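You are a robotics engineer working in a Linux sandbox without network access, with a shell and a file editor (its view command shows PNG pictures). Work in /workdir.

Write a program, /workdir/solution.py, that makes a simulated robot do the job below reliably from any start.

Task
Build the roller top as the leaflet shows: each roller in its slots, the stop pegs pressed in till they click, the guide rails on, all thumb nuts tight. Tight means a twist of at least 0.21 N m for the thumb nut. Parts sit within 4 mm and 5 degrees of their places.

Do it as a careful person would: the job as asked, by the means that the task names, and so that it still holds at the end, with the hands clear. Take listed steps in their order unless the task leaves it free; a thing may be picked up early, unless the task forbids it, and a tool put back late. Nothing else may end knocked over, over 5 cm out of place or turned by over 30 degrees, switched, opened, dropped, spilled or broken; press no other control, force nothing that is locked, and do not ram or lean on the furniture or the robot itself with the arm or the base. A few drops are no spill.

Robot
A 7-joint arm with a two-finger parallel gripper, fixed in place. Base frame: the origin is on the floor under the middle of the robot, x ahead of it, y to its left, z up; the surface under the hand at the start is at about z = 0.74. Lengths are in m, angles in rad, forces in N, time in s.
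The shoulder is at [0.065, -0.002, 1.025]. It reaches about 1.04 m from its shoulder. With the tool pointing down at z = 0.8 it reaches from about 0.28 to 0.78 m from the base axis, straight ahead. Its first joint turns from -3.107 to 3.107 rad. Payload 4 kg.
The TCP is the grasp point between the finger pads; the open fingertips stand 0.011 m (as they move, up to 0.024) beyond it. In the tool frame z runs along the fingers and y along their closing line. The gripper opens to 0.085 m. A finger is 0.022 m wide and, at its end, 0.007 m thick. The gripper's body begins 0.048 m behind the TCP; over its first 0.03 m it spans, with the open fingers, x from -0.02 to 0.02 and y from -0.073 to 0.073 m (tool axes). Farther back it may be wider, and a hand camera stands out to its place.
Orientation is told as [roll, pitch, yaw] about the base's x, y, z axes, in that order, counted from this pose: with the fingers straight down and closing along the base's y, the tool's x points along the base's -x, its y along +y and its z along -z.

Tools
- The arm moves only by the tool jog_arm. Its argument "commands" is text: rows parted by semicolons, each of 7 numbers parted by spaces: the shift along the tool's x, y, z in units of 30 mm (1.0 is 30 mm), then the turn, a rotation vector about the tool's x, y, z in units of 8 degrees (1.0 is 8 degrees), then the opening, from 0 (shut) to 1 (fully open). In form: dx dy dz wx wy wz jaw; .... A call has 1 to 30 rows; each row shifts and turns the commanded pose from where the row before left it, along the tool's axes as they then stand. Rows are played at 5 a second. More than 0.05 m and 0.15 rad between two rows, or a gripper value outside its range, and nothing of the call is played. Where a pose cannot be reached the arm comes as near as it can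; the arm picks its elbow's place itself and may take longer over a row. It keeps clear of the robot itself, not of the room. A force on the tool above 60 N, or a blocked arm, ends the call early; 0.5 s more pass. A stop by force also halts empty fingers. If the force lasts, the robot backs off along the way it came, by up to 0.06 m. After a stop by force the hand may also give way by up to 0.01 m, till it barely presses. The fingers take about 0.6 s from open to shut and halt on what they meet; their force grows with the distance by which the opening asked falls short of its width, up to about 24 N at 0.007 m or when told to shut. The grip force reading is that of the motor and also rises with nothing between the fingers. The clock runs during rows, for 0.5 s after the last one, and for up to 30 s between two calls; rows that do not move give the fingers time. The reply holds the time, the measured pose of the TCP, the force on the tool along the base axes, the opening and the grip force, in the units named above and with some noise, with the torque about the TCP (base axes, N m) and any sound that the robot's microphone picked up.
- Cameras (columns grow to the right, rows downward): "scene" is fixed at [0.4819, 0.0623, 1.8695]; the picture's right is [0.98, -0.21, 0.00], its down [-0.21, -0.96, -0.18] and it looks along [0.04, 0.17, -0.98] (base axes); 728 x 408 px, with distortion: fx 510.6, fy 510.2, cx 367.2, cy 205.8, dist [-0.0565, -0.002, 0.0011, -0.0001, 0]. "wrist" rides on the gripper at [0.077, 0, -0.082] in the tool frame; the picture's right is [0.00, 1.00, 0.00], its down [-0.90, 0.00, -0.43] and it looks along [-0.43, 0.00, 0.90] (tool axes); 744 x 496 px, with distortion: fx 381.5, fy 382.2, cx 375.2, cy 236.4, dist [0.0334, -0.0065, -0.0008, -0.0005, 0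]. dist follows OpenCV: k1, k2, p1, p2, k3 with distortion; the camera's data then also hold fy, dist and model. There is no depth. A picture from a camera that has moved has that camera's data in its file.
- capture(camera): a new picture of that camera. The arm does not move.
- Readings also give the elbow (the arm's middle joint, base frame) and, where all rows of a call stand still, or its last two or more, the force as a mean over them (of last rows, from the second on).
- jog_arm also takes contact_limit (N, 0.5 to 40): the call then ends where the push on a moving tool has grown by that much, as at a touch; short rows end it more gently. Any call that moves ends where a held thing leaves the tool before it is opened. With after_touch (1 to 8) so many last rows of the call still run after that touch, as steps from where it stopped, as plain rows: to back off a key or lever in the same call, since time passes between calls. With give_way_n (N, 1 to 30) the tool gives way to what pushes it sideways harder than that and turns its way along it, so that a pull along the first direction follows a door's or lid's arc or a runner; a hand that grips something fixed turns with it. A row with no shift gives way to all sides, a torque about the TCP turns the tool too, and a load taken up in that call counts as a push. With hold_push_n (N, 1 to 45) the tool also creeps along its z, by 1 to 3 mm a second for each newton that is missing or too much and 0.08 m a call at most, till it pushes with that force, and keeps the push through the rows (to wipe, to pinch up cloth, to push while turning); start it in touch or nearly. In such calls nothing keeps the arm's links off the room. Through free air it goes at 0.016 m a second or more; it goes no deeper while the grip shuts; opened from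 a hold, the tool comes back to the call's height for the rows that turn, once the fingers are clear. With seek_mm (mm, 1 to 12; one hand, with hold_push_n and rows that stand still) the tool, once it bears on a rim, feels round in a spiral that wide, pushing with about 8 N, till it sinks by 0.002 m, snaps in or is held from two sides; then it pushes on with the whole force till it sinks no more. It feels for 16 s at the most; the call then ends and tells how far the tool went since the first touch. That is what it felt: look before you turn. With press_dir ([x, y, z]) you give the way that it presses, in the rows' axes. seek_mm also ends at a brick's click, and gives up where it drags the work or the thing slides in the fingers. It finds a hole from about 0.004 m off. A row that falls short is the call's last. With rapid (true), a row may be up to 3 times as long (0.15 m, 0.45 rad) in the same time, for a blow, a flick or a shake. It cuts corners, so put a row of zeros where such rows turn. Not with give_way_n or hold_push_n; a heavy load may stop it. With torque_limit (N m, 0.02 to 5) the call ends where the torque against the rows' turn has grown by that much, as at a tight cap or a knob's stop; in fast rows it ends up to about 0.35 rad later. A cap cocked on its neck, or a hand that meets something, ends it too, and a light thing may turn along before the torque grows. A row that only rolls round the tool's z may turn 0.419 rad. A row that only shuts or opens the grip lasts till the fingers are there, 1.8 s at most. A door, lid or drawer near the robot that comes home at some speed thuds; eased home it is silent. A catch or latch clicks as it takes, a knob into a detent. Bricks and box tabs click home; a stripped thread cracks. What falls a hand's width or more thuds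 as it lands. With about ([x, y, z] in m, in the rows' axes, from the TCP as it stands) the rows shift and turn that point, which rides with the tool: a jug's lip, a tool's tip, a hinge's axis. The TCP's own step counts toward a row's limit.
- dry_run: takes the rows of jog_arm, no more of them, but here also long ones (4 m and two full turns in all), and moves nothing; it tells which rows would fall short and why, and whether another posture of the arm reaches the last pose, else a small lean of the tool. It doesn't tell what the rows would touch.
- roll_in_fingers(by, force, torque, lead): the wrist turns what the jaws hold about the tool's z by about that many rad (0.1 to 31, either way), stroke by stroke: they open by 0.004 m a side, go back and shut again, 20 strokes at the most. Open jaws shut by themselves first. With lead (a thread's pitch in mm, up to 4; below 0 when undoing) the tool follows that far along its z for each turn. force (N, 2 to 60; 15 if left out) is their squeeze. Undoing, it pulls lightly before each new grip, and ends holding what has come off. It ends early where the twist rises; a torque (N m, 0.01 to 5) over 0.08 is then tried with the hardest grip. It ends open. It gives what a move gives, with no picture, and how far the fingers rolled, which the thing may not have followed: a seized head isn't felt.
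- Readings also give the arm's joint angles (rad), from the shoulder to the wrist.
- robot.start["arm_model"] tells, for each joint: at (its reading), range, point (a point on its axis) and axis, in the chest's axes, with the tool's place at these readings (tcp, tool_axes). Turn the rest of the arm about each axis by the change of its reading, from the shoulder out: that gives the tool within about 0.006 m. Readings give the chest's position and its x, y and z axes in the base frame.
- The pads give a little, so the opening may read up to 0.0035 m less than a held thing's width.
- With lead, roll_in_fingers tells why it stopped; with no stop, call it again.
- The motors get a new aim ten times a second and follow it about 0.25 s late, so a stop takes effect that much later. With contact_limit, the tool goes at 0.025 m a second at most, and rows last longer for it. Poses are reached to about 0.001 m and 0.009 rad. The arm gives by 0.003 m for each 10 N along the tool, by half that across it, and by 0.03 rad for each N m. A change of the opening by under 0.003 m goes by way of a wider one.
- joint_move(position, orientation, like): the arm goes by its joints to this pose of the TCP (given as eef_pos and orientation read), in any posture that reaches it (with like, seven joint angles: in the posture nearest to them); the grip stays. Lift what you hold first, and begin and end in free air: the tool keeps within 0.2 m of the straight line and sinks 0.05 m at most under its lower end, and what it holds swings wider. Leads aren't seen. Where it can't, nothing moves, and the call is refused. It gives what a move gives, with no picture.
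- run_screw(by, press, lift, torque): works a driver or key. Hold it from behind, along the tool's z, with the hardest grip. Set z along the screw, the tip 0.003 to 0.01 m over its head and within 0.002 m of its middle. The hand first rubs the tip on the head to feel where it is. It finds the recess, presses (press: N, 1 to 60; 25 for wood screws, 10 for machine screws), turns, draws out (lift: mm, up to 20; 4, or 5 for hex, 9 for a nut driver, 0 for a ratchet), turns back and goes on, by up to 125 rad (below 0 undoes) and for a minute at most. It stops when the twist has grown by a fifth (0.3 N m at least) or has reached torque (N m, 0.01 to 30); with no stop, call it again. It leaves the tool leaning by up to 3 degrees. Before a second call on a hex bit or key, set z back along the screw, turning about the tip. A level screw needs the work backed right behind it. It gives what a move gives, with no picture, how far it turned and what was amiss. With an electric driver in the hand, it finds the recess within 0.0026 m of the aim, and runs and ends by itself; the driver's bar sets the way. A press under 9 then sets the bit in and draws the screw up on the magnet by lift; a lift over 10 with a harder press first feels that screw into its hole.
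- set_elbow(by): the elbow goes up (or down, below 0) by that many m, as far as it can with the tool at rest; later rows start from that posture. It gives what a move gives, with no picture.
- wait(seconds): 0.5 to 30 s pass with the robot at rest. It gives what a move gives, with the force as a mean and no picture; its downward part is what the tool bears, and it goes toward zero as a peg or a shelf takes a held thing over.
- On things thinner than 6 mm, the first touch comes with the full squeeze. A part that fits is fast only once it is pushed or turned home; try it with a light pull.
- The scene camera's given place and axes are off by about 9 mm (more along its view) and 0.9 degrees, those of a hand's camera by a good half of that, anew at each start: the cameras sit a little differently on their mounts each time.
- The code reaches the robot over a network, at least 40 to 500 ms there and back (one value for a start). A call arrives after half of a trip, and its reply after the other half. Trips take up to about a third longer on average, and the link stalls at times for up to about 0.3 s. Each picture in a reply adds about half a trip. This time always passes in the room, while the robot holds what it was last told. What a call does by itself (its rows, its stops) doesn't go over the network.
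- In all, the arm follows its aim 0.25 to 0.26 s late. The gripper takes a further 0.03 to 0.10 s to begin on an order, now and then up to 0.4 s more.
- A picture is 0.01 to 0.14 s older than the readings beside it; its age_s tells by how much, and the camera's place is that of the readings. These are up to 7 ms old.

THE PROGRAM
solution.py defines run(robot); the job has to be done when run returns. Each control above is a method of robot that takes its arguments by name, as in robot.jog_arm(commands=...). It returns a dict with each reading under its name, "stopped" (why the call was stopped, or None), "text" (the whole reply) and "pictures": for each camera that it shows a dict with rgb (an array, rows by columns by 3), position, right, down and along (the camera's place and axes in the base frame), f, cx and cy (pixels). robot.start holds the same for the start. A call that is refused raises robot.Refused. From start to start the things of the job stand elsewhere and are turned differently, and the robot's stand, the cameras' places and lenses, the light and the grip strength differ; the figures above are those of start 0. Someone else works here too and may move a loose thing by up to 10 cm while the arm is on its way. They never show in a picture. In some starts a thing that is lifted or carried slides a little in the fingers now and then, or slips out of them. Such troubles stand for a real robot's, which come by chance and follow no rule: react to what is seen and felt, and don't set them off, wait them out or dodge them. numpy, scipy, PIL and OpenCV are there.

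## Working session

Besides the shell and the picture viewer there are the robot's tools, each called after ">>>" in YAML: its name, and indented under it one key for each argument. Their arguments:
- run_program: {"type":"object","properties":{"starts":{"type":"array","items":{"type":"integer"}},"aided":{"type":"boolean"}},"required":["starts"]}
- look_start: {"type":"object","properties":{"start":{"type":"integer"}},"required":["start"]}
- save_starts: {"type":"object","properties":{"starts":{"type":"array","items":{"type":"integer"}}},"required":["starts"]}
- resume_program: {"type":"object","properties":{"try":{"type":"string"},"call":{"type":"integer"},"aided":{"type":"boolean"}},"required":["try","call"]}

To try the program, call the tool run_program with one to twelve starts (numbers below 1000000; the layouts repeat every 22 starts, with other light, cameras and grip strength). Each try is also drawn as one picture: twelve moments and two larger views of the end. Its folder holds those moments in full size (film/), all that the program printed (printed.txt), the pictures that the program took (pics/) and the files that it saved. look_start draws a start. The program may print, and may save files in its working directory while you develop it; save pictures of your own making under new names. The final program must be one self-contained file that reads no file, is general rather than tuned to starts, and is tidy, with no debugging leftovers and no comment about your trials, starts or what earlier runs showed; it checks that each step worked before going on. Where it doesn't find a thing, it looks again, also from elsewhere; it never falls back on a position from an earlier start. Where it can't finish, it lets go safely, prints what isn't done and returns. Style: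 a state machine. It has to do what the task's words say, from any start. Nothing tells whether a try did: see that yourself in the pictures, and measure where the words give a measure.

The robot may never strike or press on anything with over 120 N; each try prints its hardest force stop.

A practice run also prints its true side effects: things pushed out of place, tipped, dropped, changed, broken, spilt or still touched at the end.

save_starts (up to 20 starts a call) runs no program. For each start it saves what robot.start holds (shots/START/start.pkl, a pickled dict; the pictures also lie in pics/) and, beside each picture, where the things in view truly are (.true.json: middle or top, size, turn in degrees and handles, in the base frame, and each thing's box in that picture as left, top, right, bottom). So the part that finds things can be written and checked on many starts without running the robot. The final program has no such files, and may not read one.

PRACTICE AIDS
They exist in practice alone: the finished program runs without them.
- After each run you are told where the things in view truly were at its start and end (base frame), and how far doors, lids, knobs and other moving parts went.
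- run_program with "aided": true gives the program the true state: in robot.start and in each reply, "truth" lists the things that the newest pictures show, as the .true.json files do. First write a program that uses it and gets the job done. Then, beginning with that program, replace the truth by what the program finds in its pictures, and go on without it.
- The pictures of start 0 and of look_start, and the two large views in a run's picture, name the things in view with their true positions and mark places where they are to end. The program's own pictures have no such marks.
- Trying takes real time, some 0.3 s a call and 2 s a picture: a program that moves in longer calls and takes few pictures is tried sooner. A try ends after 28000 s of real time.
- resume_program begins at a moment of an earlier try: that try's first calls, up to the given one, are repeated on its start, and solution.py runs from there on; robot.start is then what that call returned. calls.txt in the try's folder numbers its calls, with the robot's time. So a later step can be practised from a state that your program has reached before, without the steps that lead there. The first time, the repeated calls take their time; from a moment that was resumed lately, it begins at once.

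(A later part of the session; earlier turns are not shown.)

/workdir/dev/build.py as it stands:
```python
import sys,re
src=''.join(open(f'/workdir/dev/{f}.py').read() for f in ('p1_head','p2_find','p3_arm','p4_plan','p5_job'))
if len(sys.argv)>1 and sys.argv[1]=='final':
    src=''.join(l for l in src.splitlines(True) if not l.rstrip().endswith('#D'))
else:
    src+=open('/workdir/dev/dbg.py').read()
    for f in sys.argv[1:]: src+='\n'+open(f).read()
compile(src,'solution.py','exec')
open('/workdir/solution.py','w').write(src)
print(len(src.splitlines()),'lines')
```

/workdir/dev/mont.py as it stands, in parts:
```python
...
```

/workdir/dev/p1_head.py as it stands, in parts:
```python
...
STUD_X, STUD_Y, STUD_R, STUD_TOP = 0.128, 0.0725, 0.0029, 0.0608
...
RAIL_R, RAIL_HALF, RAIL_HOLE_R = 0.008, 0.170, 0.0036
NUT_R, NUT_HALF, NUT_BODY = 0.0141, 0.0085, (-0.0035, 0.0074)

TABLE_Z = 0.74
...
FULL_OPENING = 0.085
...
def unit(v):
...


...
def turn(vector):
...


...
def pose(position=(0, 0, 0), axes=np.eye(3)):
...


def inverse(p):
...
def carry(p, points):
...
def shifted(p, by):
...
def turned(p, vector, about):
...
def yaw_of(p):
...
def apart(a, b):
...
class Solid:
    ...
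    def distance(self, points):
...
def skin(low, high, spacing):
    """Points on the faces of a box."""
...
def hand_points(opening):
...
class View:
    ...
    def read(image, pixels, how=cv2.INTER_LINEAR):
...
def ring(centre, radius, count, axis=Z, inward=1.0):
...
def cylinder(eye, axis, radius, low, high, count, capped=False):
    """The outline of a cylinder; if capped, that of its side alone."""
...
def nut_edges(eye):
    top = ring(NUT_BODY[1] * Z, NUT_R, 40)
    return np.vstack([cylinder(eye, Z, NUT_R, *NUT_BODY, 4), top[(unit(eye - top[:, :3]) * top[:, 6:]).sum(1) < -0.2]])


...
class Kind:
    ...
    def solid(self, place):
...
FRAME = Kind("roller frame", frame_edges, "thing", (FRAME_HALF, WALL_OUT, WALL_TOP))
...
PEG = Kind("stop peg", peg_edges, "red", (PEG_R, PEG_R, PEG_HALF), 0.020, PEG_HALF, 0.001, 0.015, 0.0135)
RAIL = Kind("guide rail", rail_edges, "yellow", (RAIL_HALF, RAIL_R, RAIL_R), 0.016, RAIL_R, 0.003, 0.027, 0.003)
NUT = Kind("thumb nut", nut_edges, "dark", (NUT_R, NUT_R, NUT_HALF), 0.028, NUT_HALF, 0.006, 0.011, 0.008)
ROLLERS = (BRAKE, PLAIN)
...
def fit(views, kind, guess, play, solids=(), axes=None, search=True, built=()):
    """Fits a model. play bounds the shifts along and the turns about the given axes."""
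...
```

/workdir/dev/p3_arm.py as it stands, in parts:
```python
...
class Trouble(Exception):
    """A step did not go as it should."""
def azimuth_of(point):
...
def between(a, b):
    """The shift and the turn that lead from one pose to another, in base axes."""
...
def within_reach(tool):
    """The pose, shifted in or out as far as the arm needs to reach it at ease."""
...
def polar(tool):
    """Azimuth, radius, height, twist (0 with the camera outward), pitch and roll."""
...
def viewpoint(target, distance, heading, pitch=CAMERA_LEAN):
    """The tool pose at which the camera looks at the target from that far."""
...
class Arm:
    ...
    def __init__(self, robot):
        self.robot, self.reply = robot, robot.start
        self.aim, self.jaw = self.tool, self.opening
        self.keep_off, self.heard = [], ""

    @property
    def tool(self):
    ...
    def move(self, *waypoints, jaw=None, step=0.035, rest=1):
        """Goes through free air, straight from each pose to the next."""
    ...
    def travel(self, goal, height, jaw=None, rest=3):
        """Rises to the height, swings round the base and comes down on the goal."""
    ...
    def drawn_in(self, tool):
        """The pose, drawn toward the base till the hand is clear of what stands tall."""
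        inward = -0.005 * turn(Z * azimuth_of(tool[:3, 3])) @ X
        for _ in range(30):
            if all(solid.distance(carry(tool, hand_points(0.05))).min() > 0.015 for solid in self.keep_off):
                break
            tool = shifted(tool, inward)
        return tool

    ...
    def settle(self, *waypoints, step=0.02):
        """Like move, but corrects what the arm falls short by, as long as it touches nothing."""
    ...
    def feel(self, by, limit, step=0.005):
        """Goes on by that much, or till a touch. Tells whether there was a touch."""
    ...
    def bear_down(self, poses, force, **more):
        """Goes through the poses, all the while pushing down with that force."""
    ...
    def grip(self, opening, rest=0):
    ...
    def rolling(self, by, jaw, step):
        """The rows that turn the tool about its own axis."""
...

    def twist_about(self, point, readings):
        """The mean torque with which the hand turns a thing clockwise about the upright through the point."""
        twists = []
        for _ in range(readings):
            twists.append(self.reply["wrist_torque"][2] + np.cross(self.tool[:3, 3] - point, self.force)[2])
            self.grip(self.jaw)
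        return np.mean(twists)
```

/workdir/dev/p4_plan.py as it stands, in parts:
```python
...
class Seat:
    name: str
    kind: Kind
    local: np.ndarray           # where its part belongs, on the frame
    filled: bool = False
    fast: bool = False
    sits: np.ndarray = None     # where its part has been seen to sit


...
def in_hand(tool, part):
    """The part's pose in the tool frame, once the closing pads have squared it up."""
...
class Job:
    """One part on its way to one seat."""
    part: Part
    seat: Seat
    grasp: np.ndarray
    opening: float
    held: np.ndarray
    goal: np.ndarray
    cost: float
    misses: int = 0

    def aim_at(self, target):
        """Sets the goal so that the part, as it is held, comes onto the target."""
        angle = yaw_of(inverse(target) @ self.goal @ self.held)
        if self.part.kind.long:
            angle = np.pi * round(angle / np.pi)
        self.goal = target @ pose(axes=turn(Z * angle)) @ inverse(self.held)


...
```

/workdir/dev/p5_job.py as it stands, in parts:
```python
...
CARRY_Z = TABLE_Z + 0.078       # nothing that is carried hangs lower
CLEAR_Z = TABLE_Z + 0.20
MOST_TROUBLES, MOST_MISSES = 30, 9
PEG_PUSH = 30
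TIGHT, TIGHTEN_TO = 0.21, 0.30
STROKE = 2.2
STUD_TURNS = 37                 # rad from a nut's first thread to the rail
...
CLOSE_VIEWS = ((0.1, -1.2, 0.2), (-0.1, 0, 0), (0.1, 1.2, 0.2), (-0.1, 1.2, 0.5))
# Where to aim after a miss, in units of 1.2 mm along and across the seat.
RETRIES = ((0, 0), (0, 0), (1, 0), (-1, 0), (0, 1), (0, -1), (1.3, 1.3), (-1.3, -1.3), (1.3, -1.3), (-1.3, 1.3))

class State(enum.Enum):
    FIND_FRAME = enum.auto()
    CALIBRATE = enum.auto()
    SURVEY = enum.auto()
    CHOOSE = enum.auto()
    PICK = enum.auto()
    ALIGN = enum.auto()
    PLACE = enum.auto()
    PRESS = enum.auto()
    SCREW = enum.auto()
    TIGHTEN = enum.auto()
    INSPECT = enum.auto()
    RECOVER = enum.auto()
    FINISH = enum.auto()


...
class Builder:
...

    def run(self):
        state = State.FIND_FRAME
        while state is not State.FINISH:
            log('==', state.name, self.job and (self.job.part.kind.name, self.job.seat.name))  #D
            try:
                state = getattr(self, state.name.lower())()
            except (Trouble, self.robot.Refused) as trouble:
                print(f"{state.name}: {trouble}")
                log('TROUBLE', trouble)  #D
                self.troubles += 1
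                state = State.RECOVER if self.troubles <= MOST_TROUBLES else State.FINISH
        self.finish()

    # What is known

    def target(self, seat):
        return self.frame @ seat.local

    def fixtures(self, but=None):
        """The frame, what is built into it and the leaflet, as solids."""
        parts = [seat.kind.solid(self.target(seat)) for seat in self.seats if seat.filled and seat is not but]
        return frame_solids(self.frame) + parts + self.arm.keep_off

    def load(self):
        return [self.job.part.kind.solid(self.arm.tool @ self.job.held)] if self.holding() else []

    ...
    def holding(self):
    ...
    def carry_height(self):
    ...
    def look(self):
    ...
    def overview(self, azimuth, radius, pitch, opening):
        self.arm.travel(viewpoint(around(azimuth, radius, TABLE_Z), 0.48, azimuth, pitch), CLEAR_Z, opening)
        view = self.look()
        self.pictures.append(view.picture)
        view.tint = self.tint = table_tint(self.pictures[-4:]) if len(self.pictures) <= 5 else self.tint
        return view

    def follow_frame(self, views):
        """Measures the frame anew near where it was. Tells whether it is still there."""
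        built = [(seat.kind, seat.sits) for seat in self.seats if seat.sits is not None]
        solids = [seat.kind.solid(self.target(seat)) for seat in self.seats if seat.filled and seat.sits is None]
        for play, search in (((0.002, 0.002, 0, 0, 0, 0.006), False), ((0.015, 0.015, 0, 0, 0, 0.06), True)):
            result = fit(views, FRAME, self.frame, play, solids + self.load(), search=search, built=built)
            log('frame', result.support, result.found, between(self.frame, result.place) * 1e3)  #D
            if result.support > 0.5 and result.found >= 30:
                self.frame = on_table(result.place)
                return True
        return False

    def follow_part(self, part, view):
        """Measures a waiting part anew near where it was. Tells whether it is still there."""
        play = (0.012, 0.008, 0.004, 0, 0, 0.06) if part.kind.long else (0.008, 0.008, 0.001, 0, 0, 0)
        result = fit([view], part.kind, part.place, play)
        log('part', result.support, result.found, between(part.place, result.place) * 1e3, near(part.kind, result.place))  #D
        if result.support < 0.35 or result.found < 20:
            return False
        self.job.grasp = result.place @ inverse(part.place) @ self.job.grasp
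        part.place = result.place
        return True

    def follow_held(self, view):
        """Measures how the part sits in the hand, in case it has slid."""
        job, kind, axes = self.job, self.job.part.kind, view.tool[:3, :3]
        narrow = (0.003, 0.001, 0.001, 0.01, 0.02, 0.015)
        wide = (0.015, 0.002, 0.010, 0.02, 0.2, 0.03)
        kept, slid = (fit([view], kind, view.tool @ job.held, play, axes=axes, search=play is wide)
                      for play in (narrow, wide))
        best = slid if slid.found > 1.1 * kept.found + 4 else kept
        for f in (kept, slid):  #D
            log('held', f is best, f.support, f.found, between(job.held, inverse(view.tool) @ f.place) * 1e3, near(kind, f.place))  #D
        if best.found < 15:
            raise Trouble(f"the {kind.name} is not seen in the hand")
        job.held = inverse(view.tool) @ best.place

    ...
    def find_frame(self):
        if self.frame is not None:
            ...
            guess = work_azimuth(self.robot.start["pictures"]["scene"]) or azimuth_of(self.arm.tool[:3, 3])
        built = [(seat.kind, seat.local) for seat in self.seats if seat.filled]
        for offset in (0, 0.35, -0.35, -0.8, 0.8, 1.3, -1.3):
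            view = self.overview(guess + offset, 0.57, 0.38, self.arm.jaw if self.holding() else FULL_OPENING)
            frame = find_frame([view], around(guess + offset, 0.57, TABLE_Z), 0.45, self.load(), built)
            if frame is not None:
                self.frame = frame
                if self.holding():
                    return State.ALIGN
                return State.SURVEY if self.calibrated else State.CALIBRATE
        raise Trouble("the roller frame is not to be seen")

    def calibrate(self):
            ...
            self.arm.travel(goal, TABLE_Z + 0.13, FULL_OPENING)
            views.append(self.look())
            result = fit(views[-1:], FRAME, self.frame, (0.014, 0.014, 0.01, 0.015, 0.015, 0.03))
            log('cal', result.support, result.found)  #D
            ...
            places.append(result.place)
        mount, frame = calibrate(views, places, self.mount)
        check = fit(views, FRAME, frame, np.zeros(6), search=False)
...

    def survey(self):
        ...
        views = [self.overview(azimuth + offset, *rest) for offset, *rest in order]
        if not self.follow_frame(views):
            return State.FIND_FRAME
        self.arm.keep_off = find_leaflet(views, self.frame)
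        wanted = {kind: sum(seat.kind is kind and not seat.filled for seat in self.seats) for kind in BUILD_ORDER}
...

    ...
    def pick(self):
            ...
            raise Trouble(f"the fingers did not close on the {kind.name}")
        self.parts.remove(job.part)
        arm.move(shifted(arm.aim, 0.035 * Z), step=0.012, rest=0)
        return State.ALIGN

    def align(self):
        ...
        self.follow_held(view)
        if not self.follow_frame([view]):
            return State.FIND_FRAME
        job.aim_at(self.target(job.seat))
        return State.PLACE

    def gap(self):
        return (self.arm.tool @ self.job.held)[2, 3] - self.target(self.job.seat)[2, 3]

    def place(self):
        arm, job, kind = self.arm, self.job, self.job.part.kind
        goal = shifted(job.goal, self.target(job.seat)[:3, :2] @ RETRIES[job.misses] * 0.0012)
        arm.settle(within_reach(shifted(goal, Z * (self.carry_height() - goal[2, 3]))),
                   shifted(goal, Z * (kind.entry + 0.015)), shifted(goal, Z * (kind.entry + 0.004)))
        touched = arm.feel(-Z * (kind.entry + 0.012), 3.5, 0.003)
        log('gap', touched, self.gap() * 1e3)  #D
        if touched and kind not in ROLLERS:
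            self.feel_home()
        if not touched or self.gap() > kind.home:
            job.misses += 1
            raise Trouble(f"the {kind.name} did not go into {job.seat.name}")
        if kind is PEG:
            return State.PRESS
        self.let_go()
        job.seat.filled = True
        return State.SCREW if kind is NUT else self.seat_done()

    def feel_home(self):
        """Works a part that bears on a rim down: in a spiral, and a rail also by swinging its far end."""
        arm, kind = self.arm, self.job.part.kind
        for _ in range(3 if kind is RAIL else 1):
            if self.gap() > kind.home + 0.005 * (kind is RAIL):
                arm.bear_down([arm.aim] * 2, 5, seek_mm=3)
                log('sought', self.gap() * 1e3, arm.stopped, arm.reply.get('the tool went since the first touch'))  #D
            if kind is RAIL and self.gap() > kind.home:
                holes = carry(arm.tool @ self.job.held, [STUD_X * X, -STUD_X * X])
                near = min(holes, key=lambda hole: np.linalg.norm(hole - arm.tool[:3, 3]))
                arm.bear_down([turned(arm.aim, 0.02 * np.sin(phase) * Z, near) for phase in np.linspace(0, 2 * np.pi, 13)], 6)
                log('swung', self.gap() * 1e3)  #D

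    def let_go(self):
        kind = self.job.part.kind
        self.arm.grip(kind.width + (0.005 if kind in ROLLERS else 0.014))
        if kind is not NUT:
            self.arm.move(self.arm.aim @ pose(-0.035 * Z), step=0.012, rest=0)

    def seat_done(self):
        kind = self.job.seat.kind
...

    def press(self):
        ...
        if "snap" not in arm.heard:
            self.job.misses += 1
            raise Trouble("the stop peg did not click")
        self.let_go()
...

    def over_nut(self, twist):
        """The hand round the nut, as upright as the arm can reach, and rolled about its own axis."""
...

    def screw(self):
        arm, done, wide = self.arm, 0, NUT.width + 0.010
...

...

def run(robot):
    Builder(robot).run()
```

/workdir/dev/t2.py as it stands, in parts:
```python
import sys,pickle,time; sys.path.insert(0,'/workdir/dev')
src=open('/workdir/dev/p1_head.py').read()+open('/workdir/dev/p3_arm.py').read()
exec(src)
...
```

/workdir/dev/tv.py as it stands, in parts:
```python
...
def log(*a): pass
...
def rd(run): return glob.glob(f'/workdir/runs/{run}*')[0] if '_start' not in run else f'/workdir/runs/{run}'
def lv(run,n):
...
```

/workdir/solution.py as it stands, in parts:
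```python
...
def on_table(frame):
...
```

View /workdir/dev/v/a.png

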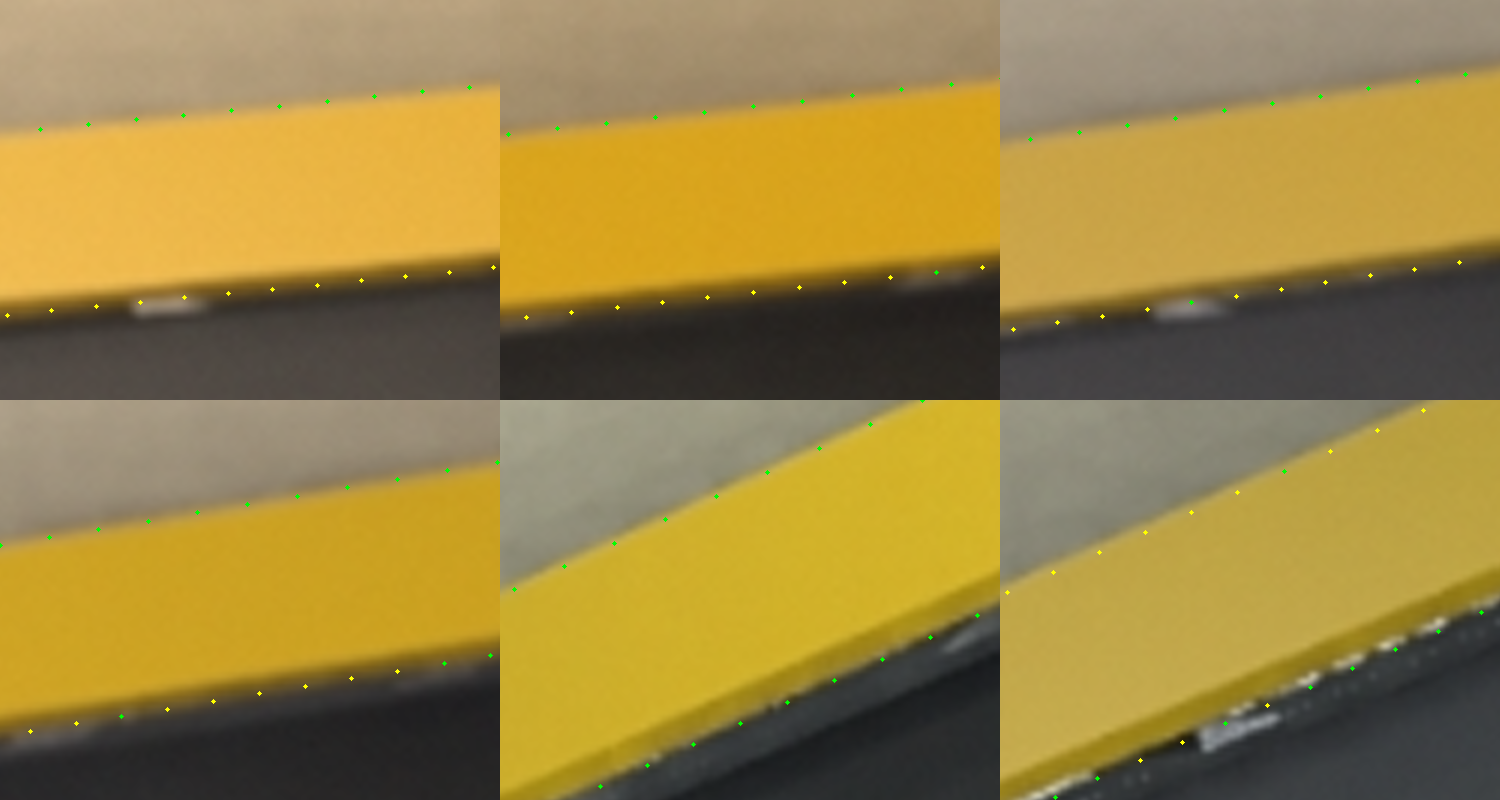

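```bash
cd /workdir && cat > dev/t9.py <<'E'
exec(open('/workdir/dev/tv.py').read().split("if __name__")[0])
import re
L=open(rd('014_start1')+'/log.txt').read()
for t,n in re.findall(r'([\d.]+) picture (\d+)',L):
    d=pickle.load(open(f'/workdir/runs/014_start1/v{int(n):03d}.pkl','rb'))
    if d['kind']=='thumb nut' and d['opening']<.03 and d['truth']:
        ts=[x for x in d['truth'] if x['name']=='thumb nut']
        if not ts: continue
        x=min(ts,key=lambda x:np.linalg.norm(x['centre']-d['tool'][:3,3]))
        print(t,n,carry(inverse(d['tool']),x['centre'])*1e3,x['tilt'],'pitch',np.degrees(polar(d['tool'])[4]).round(0),d['opening'])
E
python3 dev/t9.py; grep -A12 "ALIGN (thumb" runs/014_start1/log.txt | sed -n '1,3p'; sed -n '/ 4[12][0-9]\.[0-9] /p' runs/014_start1/log.txt | cut -c1-200
```

```text
146.9 19 [-0.73  0.43 17.7 ] 0 pitch -0.0 0.0275
162.3 20 [ 0.09 -0.39 17.1 ] 1 pitch -0.0 0.0271
180.2 21 [-0.2  -0.41 17.6 ] 6 pitch -8.0 0.0271
198.4 22 [-0.4   0.05 17.25] 1 pitch -9.0 0.0271
204.2 23 [ 0.2  -0.43 17.86] 30 pitch 22.0 0.0271
209.9 24 [-0.27  0.08 17.13] 8 pitch -16.0 0.0271
215.9 25 [ 0.06 -0.33 18.09] 30 pitch 22.0 0.0271
221.6 26 [ 0.21  0.14 17.11] 8 pitch -16.0 0.0271
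227.6 27 [ 0.08 -0.1  17.94] 30 pitch 22.0 0.0271
233.4 28 [ 0.53  0.29 17.11] 4 pitch -16.0 0.0276
239.4 29 [ 0.11  0.49 17.19] 33 pitch 22.0 0.0276
245.4 30 [ 0.5  -0.1  16.14] 2 pitch -17.0 0.0276
251.4 31 [ 0.94 -0.1  16.65] 36 pitch 22.0 0.0276
257.6 32 [ 0.6  -0.36 16.54] 3 pitch -17.0 0.0276
263.7 33 [ 0.66  0.63 16.32] 36 pitch 22.0 0.0276
270.3 34 [-0.03 -0.   16.32] 3 pitch -17.0 0.0276
276.4 35 [ 0.71 -0.7  16.08] 36 pitch 21.0 0.0276
282.8 36 [ 0.56  0.05 15.85] 3 pitch -17.0 0.0276
288.9 37 [ 0.69  0.01 17.09] 36 pitch 22.0 0.0276
295.3 38 [ 0.27  0.35 14.47] 0 pitch -17.0 0.0272
301.4 39 [-0.08 -0.53 14.4 ] 39 pitch 22.0 0.0272
307.7 40 [ 0.25 -0.24 13.85] 0 pitch -17.0 0.0272
313.8 41 [ 0.29  0.17 14.95] 39 pitch 21.0 0.0272
320.2 42 [ 0.66  0.11 14.35] 0 pitch -17.0 0.0272
326.3 43 [ 0.19 -0.64 13.87] 39 pitch 22.0 0.0272
332.5 44 [ 0.64  0.23 14.64] 1 pitch -17.0 0.0272
338.7 45 [ 0.13 -0.12 14.16] 39 pitch 22.0 0.0272
345.0 46 [ 0.14  0.77 14.69] 1 pitch -17.0 0.0272
351.1 47 [ 0.61  0.21 14.77] 39 pitch 22.0 0.0272
357.4 48 [-0.02 -0.25 14.65] 0 pitch -17.0 0.0272
363.4 49 [ 0.08 -0.34 14.76] 39 pitch 22.0 0.0272
369.9 50 [-0.36  0.02 14.54] 0 pitch -17.0 0.0272
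376.0 51 [ 0.31 -0.45 14.35] 39 pitch 22.0 0.0272
382.3 52 [ 0.31  0.03 14.64] 1 pitch -17.0 0.0272
388.4 53 [-0.94  0.23 11.58] 41 pitch 22.0 0.0272
394.7 54 [-0.19 -0.07 11.76] 3 pitch -17.0 0.0272
400.8 55 [-0.56  0.32 11.73] 41 pitch 22.0 0.0272
407.4 56 [-0.6  -0.2  11.82] 6 pitch -26.0 0.0272
413.6 57 [-0.75 -0.27 11.22] 41 pitch 22.0 0.0272
420.1 58 [-0.46  0.28 11.98] 6 pitch -26.0 0.0272
466.7 64 [-1.02  0.02 16.8 ] 1 pitch 0.0 0.0279
482.6 65 [-0.84 -0.22 16.57] 7 pitch -10.0 0.0279
498.3 66 [-1.15 -0.18 15.43] 1 pitch -10.0 0.0279
504.3 67 [-0.76  0.09 15.97] 31 pitch 22.0 0.0279
510.5 68 [-0.55  0.17 15.97] 1 pitch -11.0 0.0279
516.5 69 [-0.86 -0.13 15.91] 31 pitch 22.0 0.0279
522.8 70 [-0.87 -0.1  16.09] 2 pitch -11.0 0.0279
528.9 71 [-1.05 -0.19 15.5 ] 31 pitch 22.0 0.0279
535.2 72 [-1.15 -0.34 16.05] 2 pitch -11.0 0.0279
541.3 73 [-0.97  0.19 15.75] 31 pitch 22.0 0.0271
547.6 74 [ 0.21  0.15 15.38] 2 pitch -12.0 0.0271
553.5 75 [-1.09  0.3  15.63] 32 pitch 22.0 0.0271
559.9 76 [-0.33  0.55 15.9 ] 2 pitch -12.0 0.0271
566.1 77 [-0.37  0.29 15.26] 31 pitch 22.0 0.0271
572.5 78 [-0.99 -0.03 15.62] 2 pitch -12.0 0.0271
578.6 79 [-0.26 -0.12 16.12] 31 pitch 21.0 0.0271
585.0 80 [-0.49 -0.11 13.78] 2 pitch -12.0 0.0271
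691.6 81 [ 0.12 -0.55 17.8 ] 0 pitch -0.0 0.0273
698.5 82 [ 0.52 -0.66 17.6 ] 0 pitch -0.0 0.0275
702.9 83 [ 1.03 -0.54 17.3 ] 0 pitch -0.0 0.0275
707.4 84 [ 1.02 -0.22 17.1 ] 0 pitch -0.0 0.0275
711.5 85 [ 0.81 -0.14 17.3 ] 0 pitch -0.0 0.0276
715.7 86 [ 1.02 -0.18 17.2 ] 0 pitch -0.0 0.0274
722.9 87 [ 0.88 -0.34 16.9 ] 0 pitch 0.0 0.0278
733.9 88 [ 1.08 -0.51 15.9 ] 0 pitch -0.0 0.0282
 142.0 == ALIGN (thumb nut the front left stud)
 146.9       .  [0.4558 -0.5609 0.8437] e [0.4 0.5 -0.2 4.30 -1.20 -2.70] F [0 -0.4 0.1] T [-0.02 0.02 0.02] o 0.0275 26.80  
 146.9 picture 19
 413.6       .  [0.4325 -0.4176 1.11] e [-1.40 -0.6 -0.6 0.7 0.7 -3.80] F [0.1 0.2 -0.1] T [0 -0.01 -0.01] o 0.0272 26.70  
 413.6 picture 57
 413.6 frame? ((0.4598 223) (0.802 401))
 413.6 == ALIGN (thumb nut the front left stud)
 420.1       .  [0.4584 -0.5533 0.8306] e [0.6 0.1 0 0.3 -0.3 3.90] F [0.2 -0.3 -0.4] T [0 -0.01 0] o 0.0272 26.80  
 420.1 picture 58
 420.1 held True 0.7857 22 [0.1768 0.0328 -0.1723 -0.5545 -0.2126 0.5998] (true-est [9.50 8.90 -6.60] 63.00 6)
 420.1 held False 0.8621 25 [1.58 0.4982 -1.76 -2.09 6.87 2.31] (true-est [11.10 10.00 -7.40] 63.00 6)
 420.1 frame 0.4739 109 [-1.29 -0.5422 -0 0 -0 -2.53]
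 420.1 frame 0.4115 93 [-1.70 -0.0415 -0 -0 -0 -7.39]
 420.1 == FIND_FRAME (thumb nut the front left stud)
 426.2       .  [0.4348 -0.4161 1.11] e [0.8 0.8 -0.2 -3.00 -2.70 2.00] F [0.1 -0.4 -0.4] T [0.03 0.01 -0.02] o 0 13.80 thud stopped in row 24: the held thing left the tool; the commanded pose is now 
 426.2 TROUBLE the arm was stopped: stopped in row 24: the held thing left the tool; the commanded pose is now the measured one
 426.2 == RECOVER (thumb nut the front left stud)
 427.9       .  [0.4248 -0.4047 1.15] e [0 0.3 0 0 0 0] F [-0.1 -0.3 -0.6] T [-0.02 -0.01 0] o 0 14.00  
 427.9 == SURVEY None
```

```bash
cd /workdir && python3 - <<'E'
import re
p='dev/p1_head.py'; s=open(p).read()
s=s.replace("NUT_R, NUT_HALF, NUT_BODY = 0.0141, 0.0085, (-0.0035, 0.0074)","NUT_R, NUT_HALF, NUT_BODY, NUT_CAP_R, NUT_CAP_Z = 0.0139, 0.0085, (-0.0035, 0.0074), 0.0125, 0.0095")
s=s.replace('''    top = ring(NUT_BODY[1] * Z, NUT_R, 40)
    return np.vstack([cylinder(eye, Z, NUT_R, *NUT_BODY, 4), top[(unit(eye - top[:, :3]) * top[:, 6:]).sum(1) < -0.2]])
''','''    cap = ring(NUT_CAP_Z * Z, NUT_CAP_R, 40)
    return np.vstack([cylinder(eye, Z, NUT_R, *NUT_BODY, 4), cap[(unit(eye - cap[:, :3]) * cap[:, 6:]).sum(1) < 0.1]])
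''')
open(p,'w').write(s)
E
cat > dev/t9.py <<'E'
exec(open('/workdir/dev/tv.py').read().split("if __name__")[0])
import re
def stats(verbose=False):
  E=[];S=[]
  for run in ('014_start0','014_start1','014_start2','014_start7','014_start45','012_start7','012_start45'):
    L=open(rd(run)+'/log.txt').read()
    for n in [int(x) for x in re.findall(r'picture (\d+)\n[^\n]*held',L)][:40]:
        d=pickle.load(open(f'{rd(run)}/v{n:03d}.pkl','rb'))
        if d['kind']!='thumb nut' or (run=='014_start1' and n>22 and n%6): continue
        v,d=lv(run,n)
        t=min([x for x in d['truth'] if x['name']=='thumb nut'],key=lambda x:np.linalg.norm(x['centre']-d['tool'][:3,3]))
        if t['tilt']>3: continue
        g=pose(t['centre'],turn(Z*yaw_of(v.tool)))
        out=[]
        for play in ((0.003, 0.001, 0.001, 0.01, 0.02, 0.015),(0.008, 0.002, 0.008, 0.02, 0.2, 0.03)):
            r=fit([v],NUT,g,play,axes=v.tool[:3,:3],search=play[0]>.004)
            e=between(g,r.place); e=np.r_[e[:3]@g[:3,:3],e[3:]@g[:3,:3]]*1e3
            out.append((r.found,round(r.support,2),e.round(1)[[0,1,2,4]]))
        E.append(out[1][2]);S.append((out[0][1],out[1][1]))
        if verbose: print(run,n,out)
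  print(NUT_R,NUT_BODY,NUT_CAP_R,NUT_CAP_Z,np.mean(E,0),np.std(E,0),np.mean(S,0))
stats(True)
for NUT_R,NUT_BODY,NUT_CAP_R,NUT_CAP_Z in ((.0137,(-.0035,.0074),.0125,.0095),(.0137,(-.0035,.0074),.0127,.009),(.0139,(-.0025,.008),.0127,.0095),(.0137,(-.003,.0085),.0126,.0095),(.0139,(-.003,.0085),.0128,.01)): stats()
E
python3 dev/t9.py
```

```text
014_start0 19 [(21, np.float64(0.52), array([ 1. , -0.5, -0.2, -0.2])), (28, np.float64(0.65), array([  1.1,  -0.7,   0.1, 124.9]))]
014_start0 20 [(18, np.float64(0.45), array([ 1. ,  0.1, -0.1, -1.8])), (22, np.float64(0.52), array([  1.2,   0.1,   0.4, 109. ]))]
014_start1 19 [(34, np.float64(0.87), array([ 0.3,  0.2,  0.1, 11. ])), (33, np.float64(0.85), array([-0.4,  0.2, -0.6, 31.5]))]
014_start1 20 [(29, np.float64(0.81), array([ 0.5, -0.6, -0. ,  8.6])), (30, np.float64(0.81), array([-0.7, -0.7, -1.3, 38.2]))]
014_start1 22 [(34, np.float64(0.92), array([ 1.1, -0.1, -0.1, 15.1])), (34, np.float64(0.92), array([-0.4, -0.2, -1.3, 51.6]))]
014_start1 30 [(18, np.float64(0.49), array([0.5, 0.1, 0.1, 8. ])), (33, np.float64(0.85), array([-0.9, -0.3, -0.8, 85.5]))]
014_start1 36 [(17, np.float64(0.45), array([0.7, 0.1, 0.1, 8.2])), (33, np.float64(0.85), array([-1. , -0.1, -0.9, 96. ]))]
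014_start1 42 [(32, np.float64(0.89), array([ 0. , -0. ,  0.2, 17.7])), (32, np.float64(0.89), array([-0.2, -0.3,  0.3, 41. ]))]
014_start1 48 [(30, np.float64(0.81), array([ 0.4, -0.3,  0.1, 16.4])), (31, np.float64(0.86), array([ 0.3, -0.6,  0.2, 39.7]))]
014_start1 54 [(31, np.float64(0.86), array([-0.2, -0.3,  0.4,  2.7])), (30, np.float64(0.86), array([ 1.5, -0.5,  1.5, -4.4]))]
014_start1 66 [(32, np.float64(0.82), array([ 1.1, -0.3, -0.1, 13.6])), (34, np.float64(0.89), array([-0.2, -0.5, -1.1, 44.5]))]
014_start1 72 [(22, np.float64(0.58), array([ 0.7, -0. ,  0. , 10. ])), (33, np.float64(0.87), array([ 0.1, -0.7, -0.3, 67.9]))]
014_start1 78 [(20, np.float64(0.56), array([0.5, 0. , 0.1, 6.3])), (32, np.float64(0.86), array([-0.4, -0.3, -0.7, 75.6]))]
014_start2 19 [(35, np.float64(0.88), array([ 0.6, -0.6,  0.1,  7.4])), (35, np.float64(0.88), array([ 0.4, -0.6,  0. , 15.4]))]
014_start2 20 [(34, np.float64(0.87), array([0.1, 0.2, 0.1, 6.9])), (36, np.float64(0.92), array([-0. ,  0.2, -0.1, 14.6]))]
014_start7 19 [(32, np.float64(0.82), array([ 0.4,  0.3, -0.1,  4.3])), (33, np.float64(0.85), array([-0.8,  0.3, -1.4, 24. ]))]
014_start7 20 [(34, np.float64(0.87), array([ 1.2,  0.1,  0. , 12. ])), (37, np.float64(0.95), array([ 0. ,  0.1, -1.1, 38.5]))]
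014_start45 19 [(35, np.float64(0.92), array([ 0.7,  0. , -0.1,  6.4])), (36, np.float64(0.92), array([ 0.1,  0.1, -0.5, 20.3]))]
014_start45 20 [(35, np.float64(0.9), array([-0.3,  0.1,  0.1, 10. ])), (35, np.float64(0.9), array([-0.7,  0. , -0.3, 28.1]))]
012_start7 79 [(30, np.float64(0.77), array([ 0.9, -0.1,  0.2,  7.5])), (32, np.float64(0.82), array([ 1.4, -0.1,  1. , 11.4]))]
012_start7 80 [(33, np.float64(0.85), array([1.3, 0.1, 0.1, 4.3])), (32, np.float64(0.82), array([1.6, 0.1, 0.4, 5.1]))]
012_start7 81 [(32, np.float64(0.82), array([1.1, 0. , 0.2, 7.3])), (32, np.float64(0.84), array([ 1.2,  0. ,  0.5, 15.6]))]
012_start7 82 [(30, np.float64(0.77), array([ 1.3, -0.1,  0.2,  7. ])), (30, np.float64(0.79), array([ 2.3, -0.1,  1.4,  1.3]))]
012_start7 83 [(30, np.float64(0.79), array([ 1.4, -0.2,  0.2,  5.8])), (29, np.float64(0.76), array([ 2.3, -0.3,  1.2, -0.2]))]
012_start7 84 [(30, np.float64(0.79), array([ 1. , -0.4,  0.1,  8.7])), (30, np.float64(0.79), array([ 0.9, -0.4,  0.1, 20.1]))]
012_start7 85 [(33, np.float64(0.85), array([0.6, 0.1, 0.4, 9. ])), (32, np.float64(0.84), array([1.8, 0.1, 1.9, 6. ]))]
012_start7 86 [(31, np.float64(0.79), array([ 0.1, -0. ,  0.3,  7.8])), (31, np.float64(0.82), array([ 1.1, -0.1,  1.5,  3.1]))]
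012_start7 87 [(31, np.float64(0.79), array([0.7, 0.6, 0.2, 7.8])), (30, np.float64(0.79), array([ 1.3,  0.6,  0.9, 10.7]))]
012_start7 88 [(31, np.float64(0.79), array([ 0.7, -0.3,  0.3,  9.3])), (30, np.float64(0.79), array([ 1.5, -0.4,  1.3,  8.2]))]
012_start7 89 [(31, np.float64(0.79), array([ 1.1,  0.1,  0.3, 10.4])), (30, np.float64(0.79), array([ 1.7,  0.1,  1.2, 16.5]))]
012_start7 90 [(33, np.float64(0.85), array([ 0.7, -0.5,  0.3,  5.2])), (32, np.float64(0.84), array([ 1.6, -0.5,  1.4,  2.2]))]
012_start7 91 [(31, np.float64(0.79), array([0.2, 0.1, 0.4, 9.9])), (30, np.float64(0.79), array([ 0.9,  0. ,  1.2, 10. ]))]
012_start7 92 [(31, np.float64(0.79), array([ 0.7, -0.1,  0.3, 10.3])), (31, np.float64(0.79), array([ 0.7, -0.1,  0.5, 24.4]))]
012_start7 93 [(32, np.float64(0.82), array([1.2, 0. , 0.3, 6.7])), (32, np.float64(0.84), array([ 2.1, -0. ,  1.5,  1.3]))]
012_start7 94 [(32, np.float64(0.82), array([ 0.8, -0.3,  0.2,  6.4])), (30, np.float64(0.79), array([ 1. , -0.3,  0.5,  8.7]))]
012_start7 95 [(32, np.float64(0.84), array([ 0.8, -0.2,  0.2,  5.2])), (32, np.float64(0.84), array([ 1.7, -0.3,  1.2, -0.2]))]
012_start7 96 [(31, np.float64(0.79), array([ 0.8,  0.1,  0.3, 12.6])), (32, np.float64(0.82), array([ 1.1,  0.1,  0.9, 25. ]))]
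012_start7 97 [(31, np.float64(0.79), array([0.7, 0.4, 0.2, 5.6])), (29, np.float64(0.76), array([ 1.5,  0.4,  1.1, -0.1]))]
012_start7 98 [(31, np.float64(0.79), array([0.3, 0.4, 0.4, 7.5])), (32, np.float64(0.84), array([ 1.7,  0.4,  2. , -2.8]))]
012_start7 99 [(30, np.float64(0.77), array([ 0.5, -0.3,  0.4, 11.5])), (31, np.float64(0.79), array([ 0.8, -0.4,  1. , 21.6]))]
012_start7 100 [(31, np.float64(0.79), array([0.4, 0.3, 0.4, 8.9])), (31, np.float64(0.82), array([1.6, 0.3, 2. , 4.1]))]
012_start7 101 [(31, np.float64(0.79), array([0.8, 0.7, 0.2, 6.1])), (31, np.float64(0.79), array([1. , 0.8, 0.5, 7.8]))]
012_start7 102 [(31, np.float64(0.79), array([ 0.8, -0.1,  0.1,  8.7])), (32, np.float64(0.82), array([ 0.5, -0.1, -0. , 21.7]))]
012_start7 103 [(32, np.float64(0.82), array([ 0.7, -0.1,  0.3,  8.3])), (31, np.float64(0.82), array([ 1.2, -0.1,  0.9,  8.3]))]
0.0139 (-0.0035, 0.0074) 0.0125 0.0095 [ 0.76 -0.11  0.41 26.63] [ 0.91  0.34  0.95 30.53] [0.78 0.82]
0.0137 (-0.0035, 0.0074) 0.0125 0.0095 [ 1.55 -0.12  1.35 23.31] [ 0.81  0.34  0.91 28.89] [0.73 0.83]
0.0137 (-0.0035, 0.0074) 0.0127 0.009 [ 1.92 -0.15  1.76 -5.99] [ 0.79  0.35  0.84 28.48] [0.73 0.82]
0.0139 (-0.0025, 0.008) 0.0127 0.0095 [  1.78  -0.15   0.79 -12.07] [ 0.98  0.35  0.85 29.12] [0.76 0.82]
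0.0137 (-0.003, 0.0085) 0.0126 0.0095 [  1.36  -0.15   0.24 -14.66] [ 0.88  0.36  0.95 32.01] [0.77 0.82]
0.0139 (-0.003, 0.0085) 0.0128 0.01 [ 0.32 -0.11 -0.94 -1.38] [ 0.93  0.35  0.92 31.87] [0.78 0.82]
```

```bash
cd /workdir && cp dev/p5_job.py dev/p5_old.txt && python3 - <<'E'
import re
def sub(p,a,b,cnt=1):
    s=open(p).read(); assert a in s,(p,a); open(p,'w').write(s.replace(a,b,cnt))
def between(p,a,b,new):
    s=open(p).read(); i=s.index(a); j=s.index(b,i); open(p,'w').write(s[:i]+new+s[j:])
p='dev/p1_head.py'
sub(p,"NUT_R, NUT_HALF, NUT_BODY, NUT_CAP_R, NUT_CAP_Z = 0.0139, 0.0085, (-0.0035, 0.0074), 0.0125, 0.0095","NUT_R, NUT_HALF, NUT_BODY, NUT_CAP_R, NUT_CAP_Z = 0.0139, 0.0085, (-0.003, 0.0083), 0.0127, 0.0098")
p='dev/p4_plan.py'
sub(p,"    sits: np.ndarray = None     # where its part has been seen to sit\n","")
p='dev/p3_arm.py'
s=open(p).read(); s=s[:s.index("\n    def twist_about")]; open(p,'w').write(s)
sub(p,'self.keep_off, self.heard = [], ""','self.keep_off, self.heard = [], ""\n        self.burden = np.zeros((0, 3))      # points of what the hand holds, in the tool frame')
sub(p,'''        for _ in range(30):
            if all(solid.distance(carry(tool, hand_points(0.05))).min() > 0.015 for solid in self.keep_off):''','''        points = np.vstack([hand_points(0.05), self.burden])
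        for _ in range(30):
            if all(solid.distance(carry(tool, points)).min() > 0.015 for solid in self.keep_off):''')
p='dev/p5_job.py'
sub(p,"MOST_TROUBLES, MOST_MISSES = 30, 9","MOST_TROUBLES, MOST_MISSES = 24, 4")
sub(p,"TIGHT, TIGHTEN_TO = 0.21, 0.30","TIGHT = 0.27                    # N m, with a margin over the 0.21 that is asked")
between(p,"# Where to aim after a miss","\n\nclass State","# Where to aim after a miss, along and across the seat.\nRETRIES = 0.0015 * np.array([(0, 0), (0, 0), (1, 1), (-1, -1)])\n")
sub(p,"    RECOVER = enum.auto()\n","    RECOVER = enum.auto()\n    PUT_BACK = enum.auto()\n")
between(p,"    def run(self):","    # What is known",'''    def run(self):
        state = State.FIND_FRAME
        while state is not State.FINISH:
            log('==', state.name, self.job and (self.job.part.kind.name, self.job.seat.name))  #D
            try:
                state = getattr(self, state.name.lower())()
            except (Trouble, self.robot.Refused) as trouble:
                print(f"{state.name}: {trouble}")
                log('TROUBLE', trouble)  #D
                self.troubles += 1
                state = State.RECOVER if self.troubles <= MOST_TROUBLES + 3 else State.FINISH
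        self.finish()

''')
between(p,"    def follow_frame(self","    def follow_part",'''    def follow_frame(self, views):
        """Measures the frame anew near where it was. Tells whether it is still there."""
        for play, search in (((0.002, 0.002, 0, 0, 0, 0.006), False), ((0.015, 0.015, 0, 0, 0, 0.06), True)):
            result = fit(views, FRAME, self.frame, play, self.load(), search=search, built=self.built())
            log('frame', result.support, result.found, between(self.frame, result.place) * 1e3)  #D
            if result.support > 0.5 and result.found >= 30:
                self.frame = on_table(result.place)
                return True
        return False

''')
sub(p,"    def load(self):",'''    def built(self):
        return [(seat.kind, seat.local) for seat in self.seats if seat.fast]

    def load(self):''')
sub(p,"        wide = (0.015, 0.002, 0.010, 0.02, 0.2, 0.03)\n","        wide = (0.008, 0.002, 0.006, 0.02, 0.05, 0.03) if kind is NUT else (0.015, 0.002, 0.010, 0.02, 0.2, 0.03)\n")
sub(p,"        built = [(seat.kind, seat.local) for seat in self.seats if seat.filled]\n        for offset","        for offset")
sub(p,"0.45, self.load(), built)","0.45, self.load(), self.built())")
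sub(p,'''                if self.holding():
                    return State.ALIGN
''','''                if self.holding():
                    self.job.frame_sought = True
                    return State.ALIGN
''')
sub('dev/p4_plan.py',"    misses: int = 0\n","    misses: int = 0\n    frame_sought: bool = False\n")
between(p,"            views.append(self.look())\n            result = fit(views[-1:]","        mount, frame = calibrate",'''            view = self.look()
            result = max((fit([view], FRAME, guess, (0.014, 0.014, 0.01, 0.015, 0.015, 0.03))
                          for guess in [self.frame] + places[-2:]), key=lambda f: f.support)
            log('cal', result.support, result.found)  #D
            if result.support > 0.55:
                views.append(view)
                places.append(result.place)
        if len(views) < 3:
            raise Trouble("the roller frame is not where it was")
''')
sub(p,'''        if not self.follow_frame(views):
            return State.FIND_FRAME
        self.arm.keep_off''','''        if not self.follow_frame(views):
            return self.frame_lost()
        self.arm.keep_off''')
sub(p,"    def follow_part(self",'''    def frame_lost(self):
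        print("The roller frame is not where it was.")
        self.troubles += 1
        return State.FIND_FRAME if self.troubles <= MOST_TROUBLES else State.RECOVER

    def follow_part(self''')
sub(p,'''        self.parts.remove(job.part)
''','''        self.parts.remove(job.part)
        arm.burden = carry(job.held, skin(-np.array(kind.half), kind.half, 0.03))
''')
sub(p,'''        if not self.follow_frame([view]):
            return State.FIND_FRAME
        job.aim_at''','''        if not self.follow_frame([view]) and not job.frame_sought:
            return self.frame_lost()
        job.frame_sought = False
        job.aim_at''')
between(p,"    def gap(self):","    def seat_done",'''    def gap(self):
        """How high the held part is over its seat, where the fingers hold it."""
        held = self.job.held
        gripped = X * (-held[:3, 3] @ held[:3, 0]) * self.job.part.kind.long
        return carry(self.arm.tool @ held, gripped)[2] - self.target(self.job.seat)[2, 3]

    def place(self):
        arm, job, kind = self.arm, self.job, self.job.part.kind
        goal = shifted(job.goal, self.target(job.seat)[:3, :2] @ RETRIES[job.misses])
        arm.settle(within_reach(shifted(goal, Z * (self.carry_height() - goal[2, 3]))),
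                   shifted(goal, Z * (kind.entry + 0.015)), shifted(goal, Z * (kind.entry + 0.004)))
        touched = arm.feel(-Z * (kind.entry + 0.012), 3.5, 0.003)
        log('gap', touched, self.gap() * 1e3)  #D
        if not (touched and self.work_home()):
            raise Trouble(f"the {kind.name} did not go into {job.seat.name}")
        if kind is PEG:
            return State.PRESS
        self.let_go()
        job.seat.filled = True
        return State.SCREW if kind is NUT else self.seat_done()

    def is_home(self):
        arm, kind = self.arm, self.job.part.kind
        if not self.holding() or self.gap() > kind.home:
            return False
        if kind is not NUT:
            return True
        start = arm.aim
        arm.move(shifted(start, 0.001 * Z), rest=0)
        on_stud = arm.feel(0.004 * start[:3, 1], 5, 0.002)
        log('on stud', on_stud, between(start, arm.tool) * 1e3)  #D
        arm.move(start, rest=0)
        return on_stud

    def work_home(self):
        """Works a part that bears on a rim down: in a spiral, and a rail also by swinging its far end."""
        arm, kind = self.arm, self.job.part.kind
        for _ in range({PEG: 1, RAIL: 3, NUT: 1}.get(kind, 0)):
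            if self.is_home():
                return True
            if kind is not RAIL or self.gap() > 0.008:
                arm.bear_down([arm.aim] * 2, 5, seek_mm=3)
                log('sought', self.gap() * 1e3, arm.stopped, arm.reply.get('the tool went since the first touch'))  #D
            if kind is RAIL and not self.is_home():
                holes = carry(arm.tool @ self.job.held, [STUD_X * X, -STUD_X * X])
                near = min(holes, key=lambda hole: np.linalg.norm(hole - arm.tool[:3, 3]))
                swing = 0.02 * np.sin(np.linspace(0, 2 * np.pi, 13))
                arm.bear_down([turned(arm.aim, angle * Z, near) for angle in swing], 6)
                log('swung', self.gap() * 1e3)  #D
        return self.is_home()

    def let_go(self):
        kind = self.job.part.kind
        self.arm.grip(kind.width + (0.005 if kind in ROLLERS else 0.014))
        self.arm.burden = self.arm.burden[:0]
        if kind is not NUT:
            self.back_off()

    def back_off(self):
        self.arm.move(self.arm.aim @ pose(-0.035 * Z), step=0.012, rest=0)

''')
sub(p,'''            self.job.misses += 1
            raise Trouble("the stop peg''','''            raise Trouble("the stop peg''')
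between(p,"    def screw(self):","\n\ndef run(robot)",'''    def regrip(self, twist, jaw):
        """Opens, rolls back to that twist and shuts on the nut again."""
        arm, wide = self.arm, NUT.width + 0.010
        rows = [(arm.aim, wide)] * 2 + arm.rolling(polar(arm.tool)[3] - twist, wide, 0.41)
        arm.run(rows + [(rows[-1][0], wide), (rows[-1][0], jaw)], 0)
        arm.aim = rows[-1][0]
        if abs(arm.opening - NUT.width) > 0.003:
            raise Trouble("the thumb nut is not on its stud")

    def screw(self):
        arm, done = self.arm, 0
        arm.settle(self.over_nut(polar(arm.tool)[3]))
        while done < STUD_TURNS + 12:
            self.regrip(STROKE, NUT.width - 0.004)
            free = arm.play(arm.rolling(2 * STROKE, arm.jaw, 0.41 if done < STUD_TURNS - 6 else 0.2), torque_limit=0.1)
            done += STROKE - polar(arm.tool)[3]
            log('stroke', done, free)  #D
            if not free and done > STUD_TURNS - 8:
                return State.TIGHTEN
        raise Trouble("the thumb nut does not run down its stud")

    def tighten(self):
        """Turns with the full grip till the twist is there, then on till the pads slip on the nut."""
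        arm = self.arm
        for _ in range(8):
            self.regrip(0.6, 0)
            if arm.play(arm.rolling(1.2, 0, 0.1), torque_limit=TIGHT):
                continue
            self.regrip(0.6, 0)
            arm.play(arm.rolling(1.2, 0, 0.1), torque_limit=2.5 * TIGHT)
            log('TIGHT', arm.reply['wrist_torque'], arm.reply['grasp_force'], arm.stopped)  #D
            if arm.stopped or arm.reply["wrist_torque"][2] > 0.1:
                arm.grip(NUT.width + 0.010)
                self.back_off()
                return self.seat_done()
        raise Trouble("the thumb nut does not come tight")

    def inspect(self):
        azimuth, views = azimuth_of(self.frame[:3, 3]), []
        for x in sorted((-0.09, 0.09), key=lambda x: apart(self.frame @ pose(x * X), self.arm.tool)):
            self.arm.travel(viewpoint(carry(self.frame, (x, 0, 0.03)), 0.25, azimuth, 0.3), CARRY_Z + 0.05, FULL_OPENING)
            views.append(self.look())
        if not self.follow_frame(views):
            return self.frame_lost()
        for seat in self.seats:
            if seat.filled:
                result = fit(views, seat.kind, self.target(seat), (0.004, 0.003, 0.002, 0, 0.02, 0.03 * seat.kind.long),
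                             self.fixtures(but=seat))
                log('seat', seat.name, result.support, result.found, result.seen, between(self.target(seat), result.place) * 1e3)  #D
        return State.CHOOSE

    def recover(self):
        arm, given_up = self.arm, self.troubles > MOST_TROUBLES
        arm.aim = arm.tool
        if self.holding():
            self.job.misses += 1
            arm.move(shifted(arm.aim, Z * np.clip(self.carry_height() - arm.aim[2, 3], 0, 0.035)), step=0.012)
            return State.PUT_BACK if given_up or self.job.misses >= MOST_MISSES else State.ALIGN
        arm.burden = arm.burden[:0]
        self.back_off()
        self.job = None
        if given_up or self.troubles > 6:
            return State.FINISH
        return State.SURVEY if self.calibrated else State.FIND_FRAME

    def put_back(self):
        """Sets the held part down where it came from."""
        arm, job = self.arm, self.job
        goal = job.grasp @ in_hand(job.grasp, job.part) @ inverse(job.held)
        arm.travel(shifted(goal, 0.025 * Z), self.carry_height())
        if not arm.feel(-0.035 * Z, 3, 0.003):
            raise Trouble(f"the {job.part.kind.name} found no rest")
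        arm.grip(job.opening)
        self.parts.append(job.part)
        self.job = None
        arm.burden = arm.burden[:0]
        self.back_off()
        return State.CHOOSE if self.troubles <= MOST_TROUBLES else State.FINISH

    def finish(self):
        arm = self.arm
        try:
            if self.holding():
                arm.feel(Z * (TABLE_Z - arm.tool[2, 3]), 3)
                arm.grip(self.job.opening)
            arm.move(within_reach(shifted(arm.aim, Z * max(CLEAR_Z - arm.aim[2, 3], 0))))
        except (Trouble, self.robot.Refused) as trouble:
            print(f"FINISH: {trouble}")
        undone = [f"the {seat.kind.name} for {seat.name}" for seat in self.seats if not seat.fast]
        print("Not done: " + ", ".join(undone) if undone else "The roller top is built.")
''')
sub('dev/p1_head.py','NUT_HALF, 0.006, 0.011, 0.008)','NUT_HALF, 0.006, 0.011, 0.009)')
E
python3 dev/build.py && cat > dev/undef.py <<'E'
import ast,builtins,sys,symtable
src=open('/workdir/solution.py').read()
top=symtable.symtable(src,'s','exec'); G={s.get_name() for s in top.get_symbols() if s.is_assigned() or s.is_imported() or s.is_namespace()}|set(dir(builtins))
used=set()
def walk(t):
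    for s in t.get_symbols():
        if s.is_referenced() and (s.is_global() or t is top):
            used.add(s.get_name())
            if s.get_name() not in G: print('UNDEFINED',s.get_name(),t.get_name())
        if t is not top and t.get_type()=='function' and s.is_assigned() and s.is_local() and not s.is_referenced() and not s.is_parameter() and s.get_name()!='_' and not any(s.get_name() in c.get_identifiers() for c in t.get_children()): print('unused local',s.get_name(),t.get_name())
    for c in t.get_children(): walk(c)
walk(top)
print('unused:',[s.get_name() for s in top.get_symbols() if s.get_name() not in used])
tree=ast.parse(src); attrs={n.attr for n in ast.walk(tree) if isinstance(n,ast.Attribute) and isinstance(n.ctx,ast.Load)}
print('unused methods:',[f.name for c in ast.walk(tree) if isinstance(c,ast.ClassDef) for f in c.body if isinstance(f,ast.FunctionDef) and f.name not in attrs])
print('long lines',[i+1 for i,l in enumerate(src.splitlines()) if len(l)>120][:20])
E
python3 dev/undef.py
```

```text
1523 lines
unused local back hand_boxes
unused local s frame_solids
unused local own all_profiles
unused local span fit
unused local place find_frame
unused local points crowding
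unused local kind open_seats
unused local near work_home
unused: ['run', 'time']
unused methods: ['__init__', '__init__', '__init__', '__init__', 'find_frame', 'calibrate', 'survey', 'choose', 'pick', 'align', 'press', 'screw', 'tighten', 'inspect', 'recover', 'put_back']
long lines [668, 1172, 1188, 1270, 1439, 1447, 1508, 1513, 1514, 1515]
```

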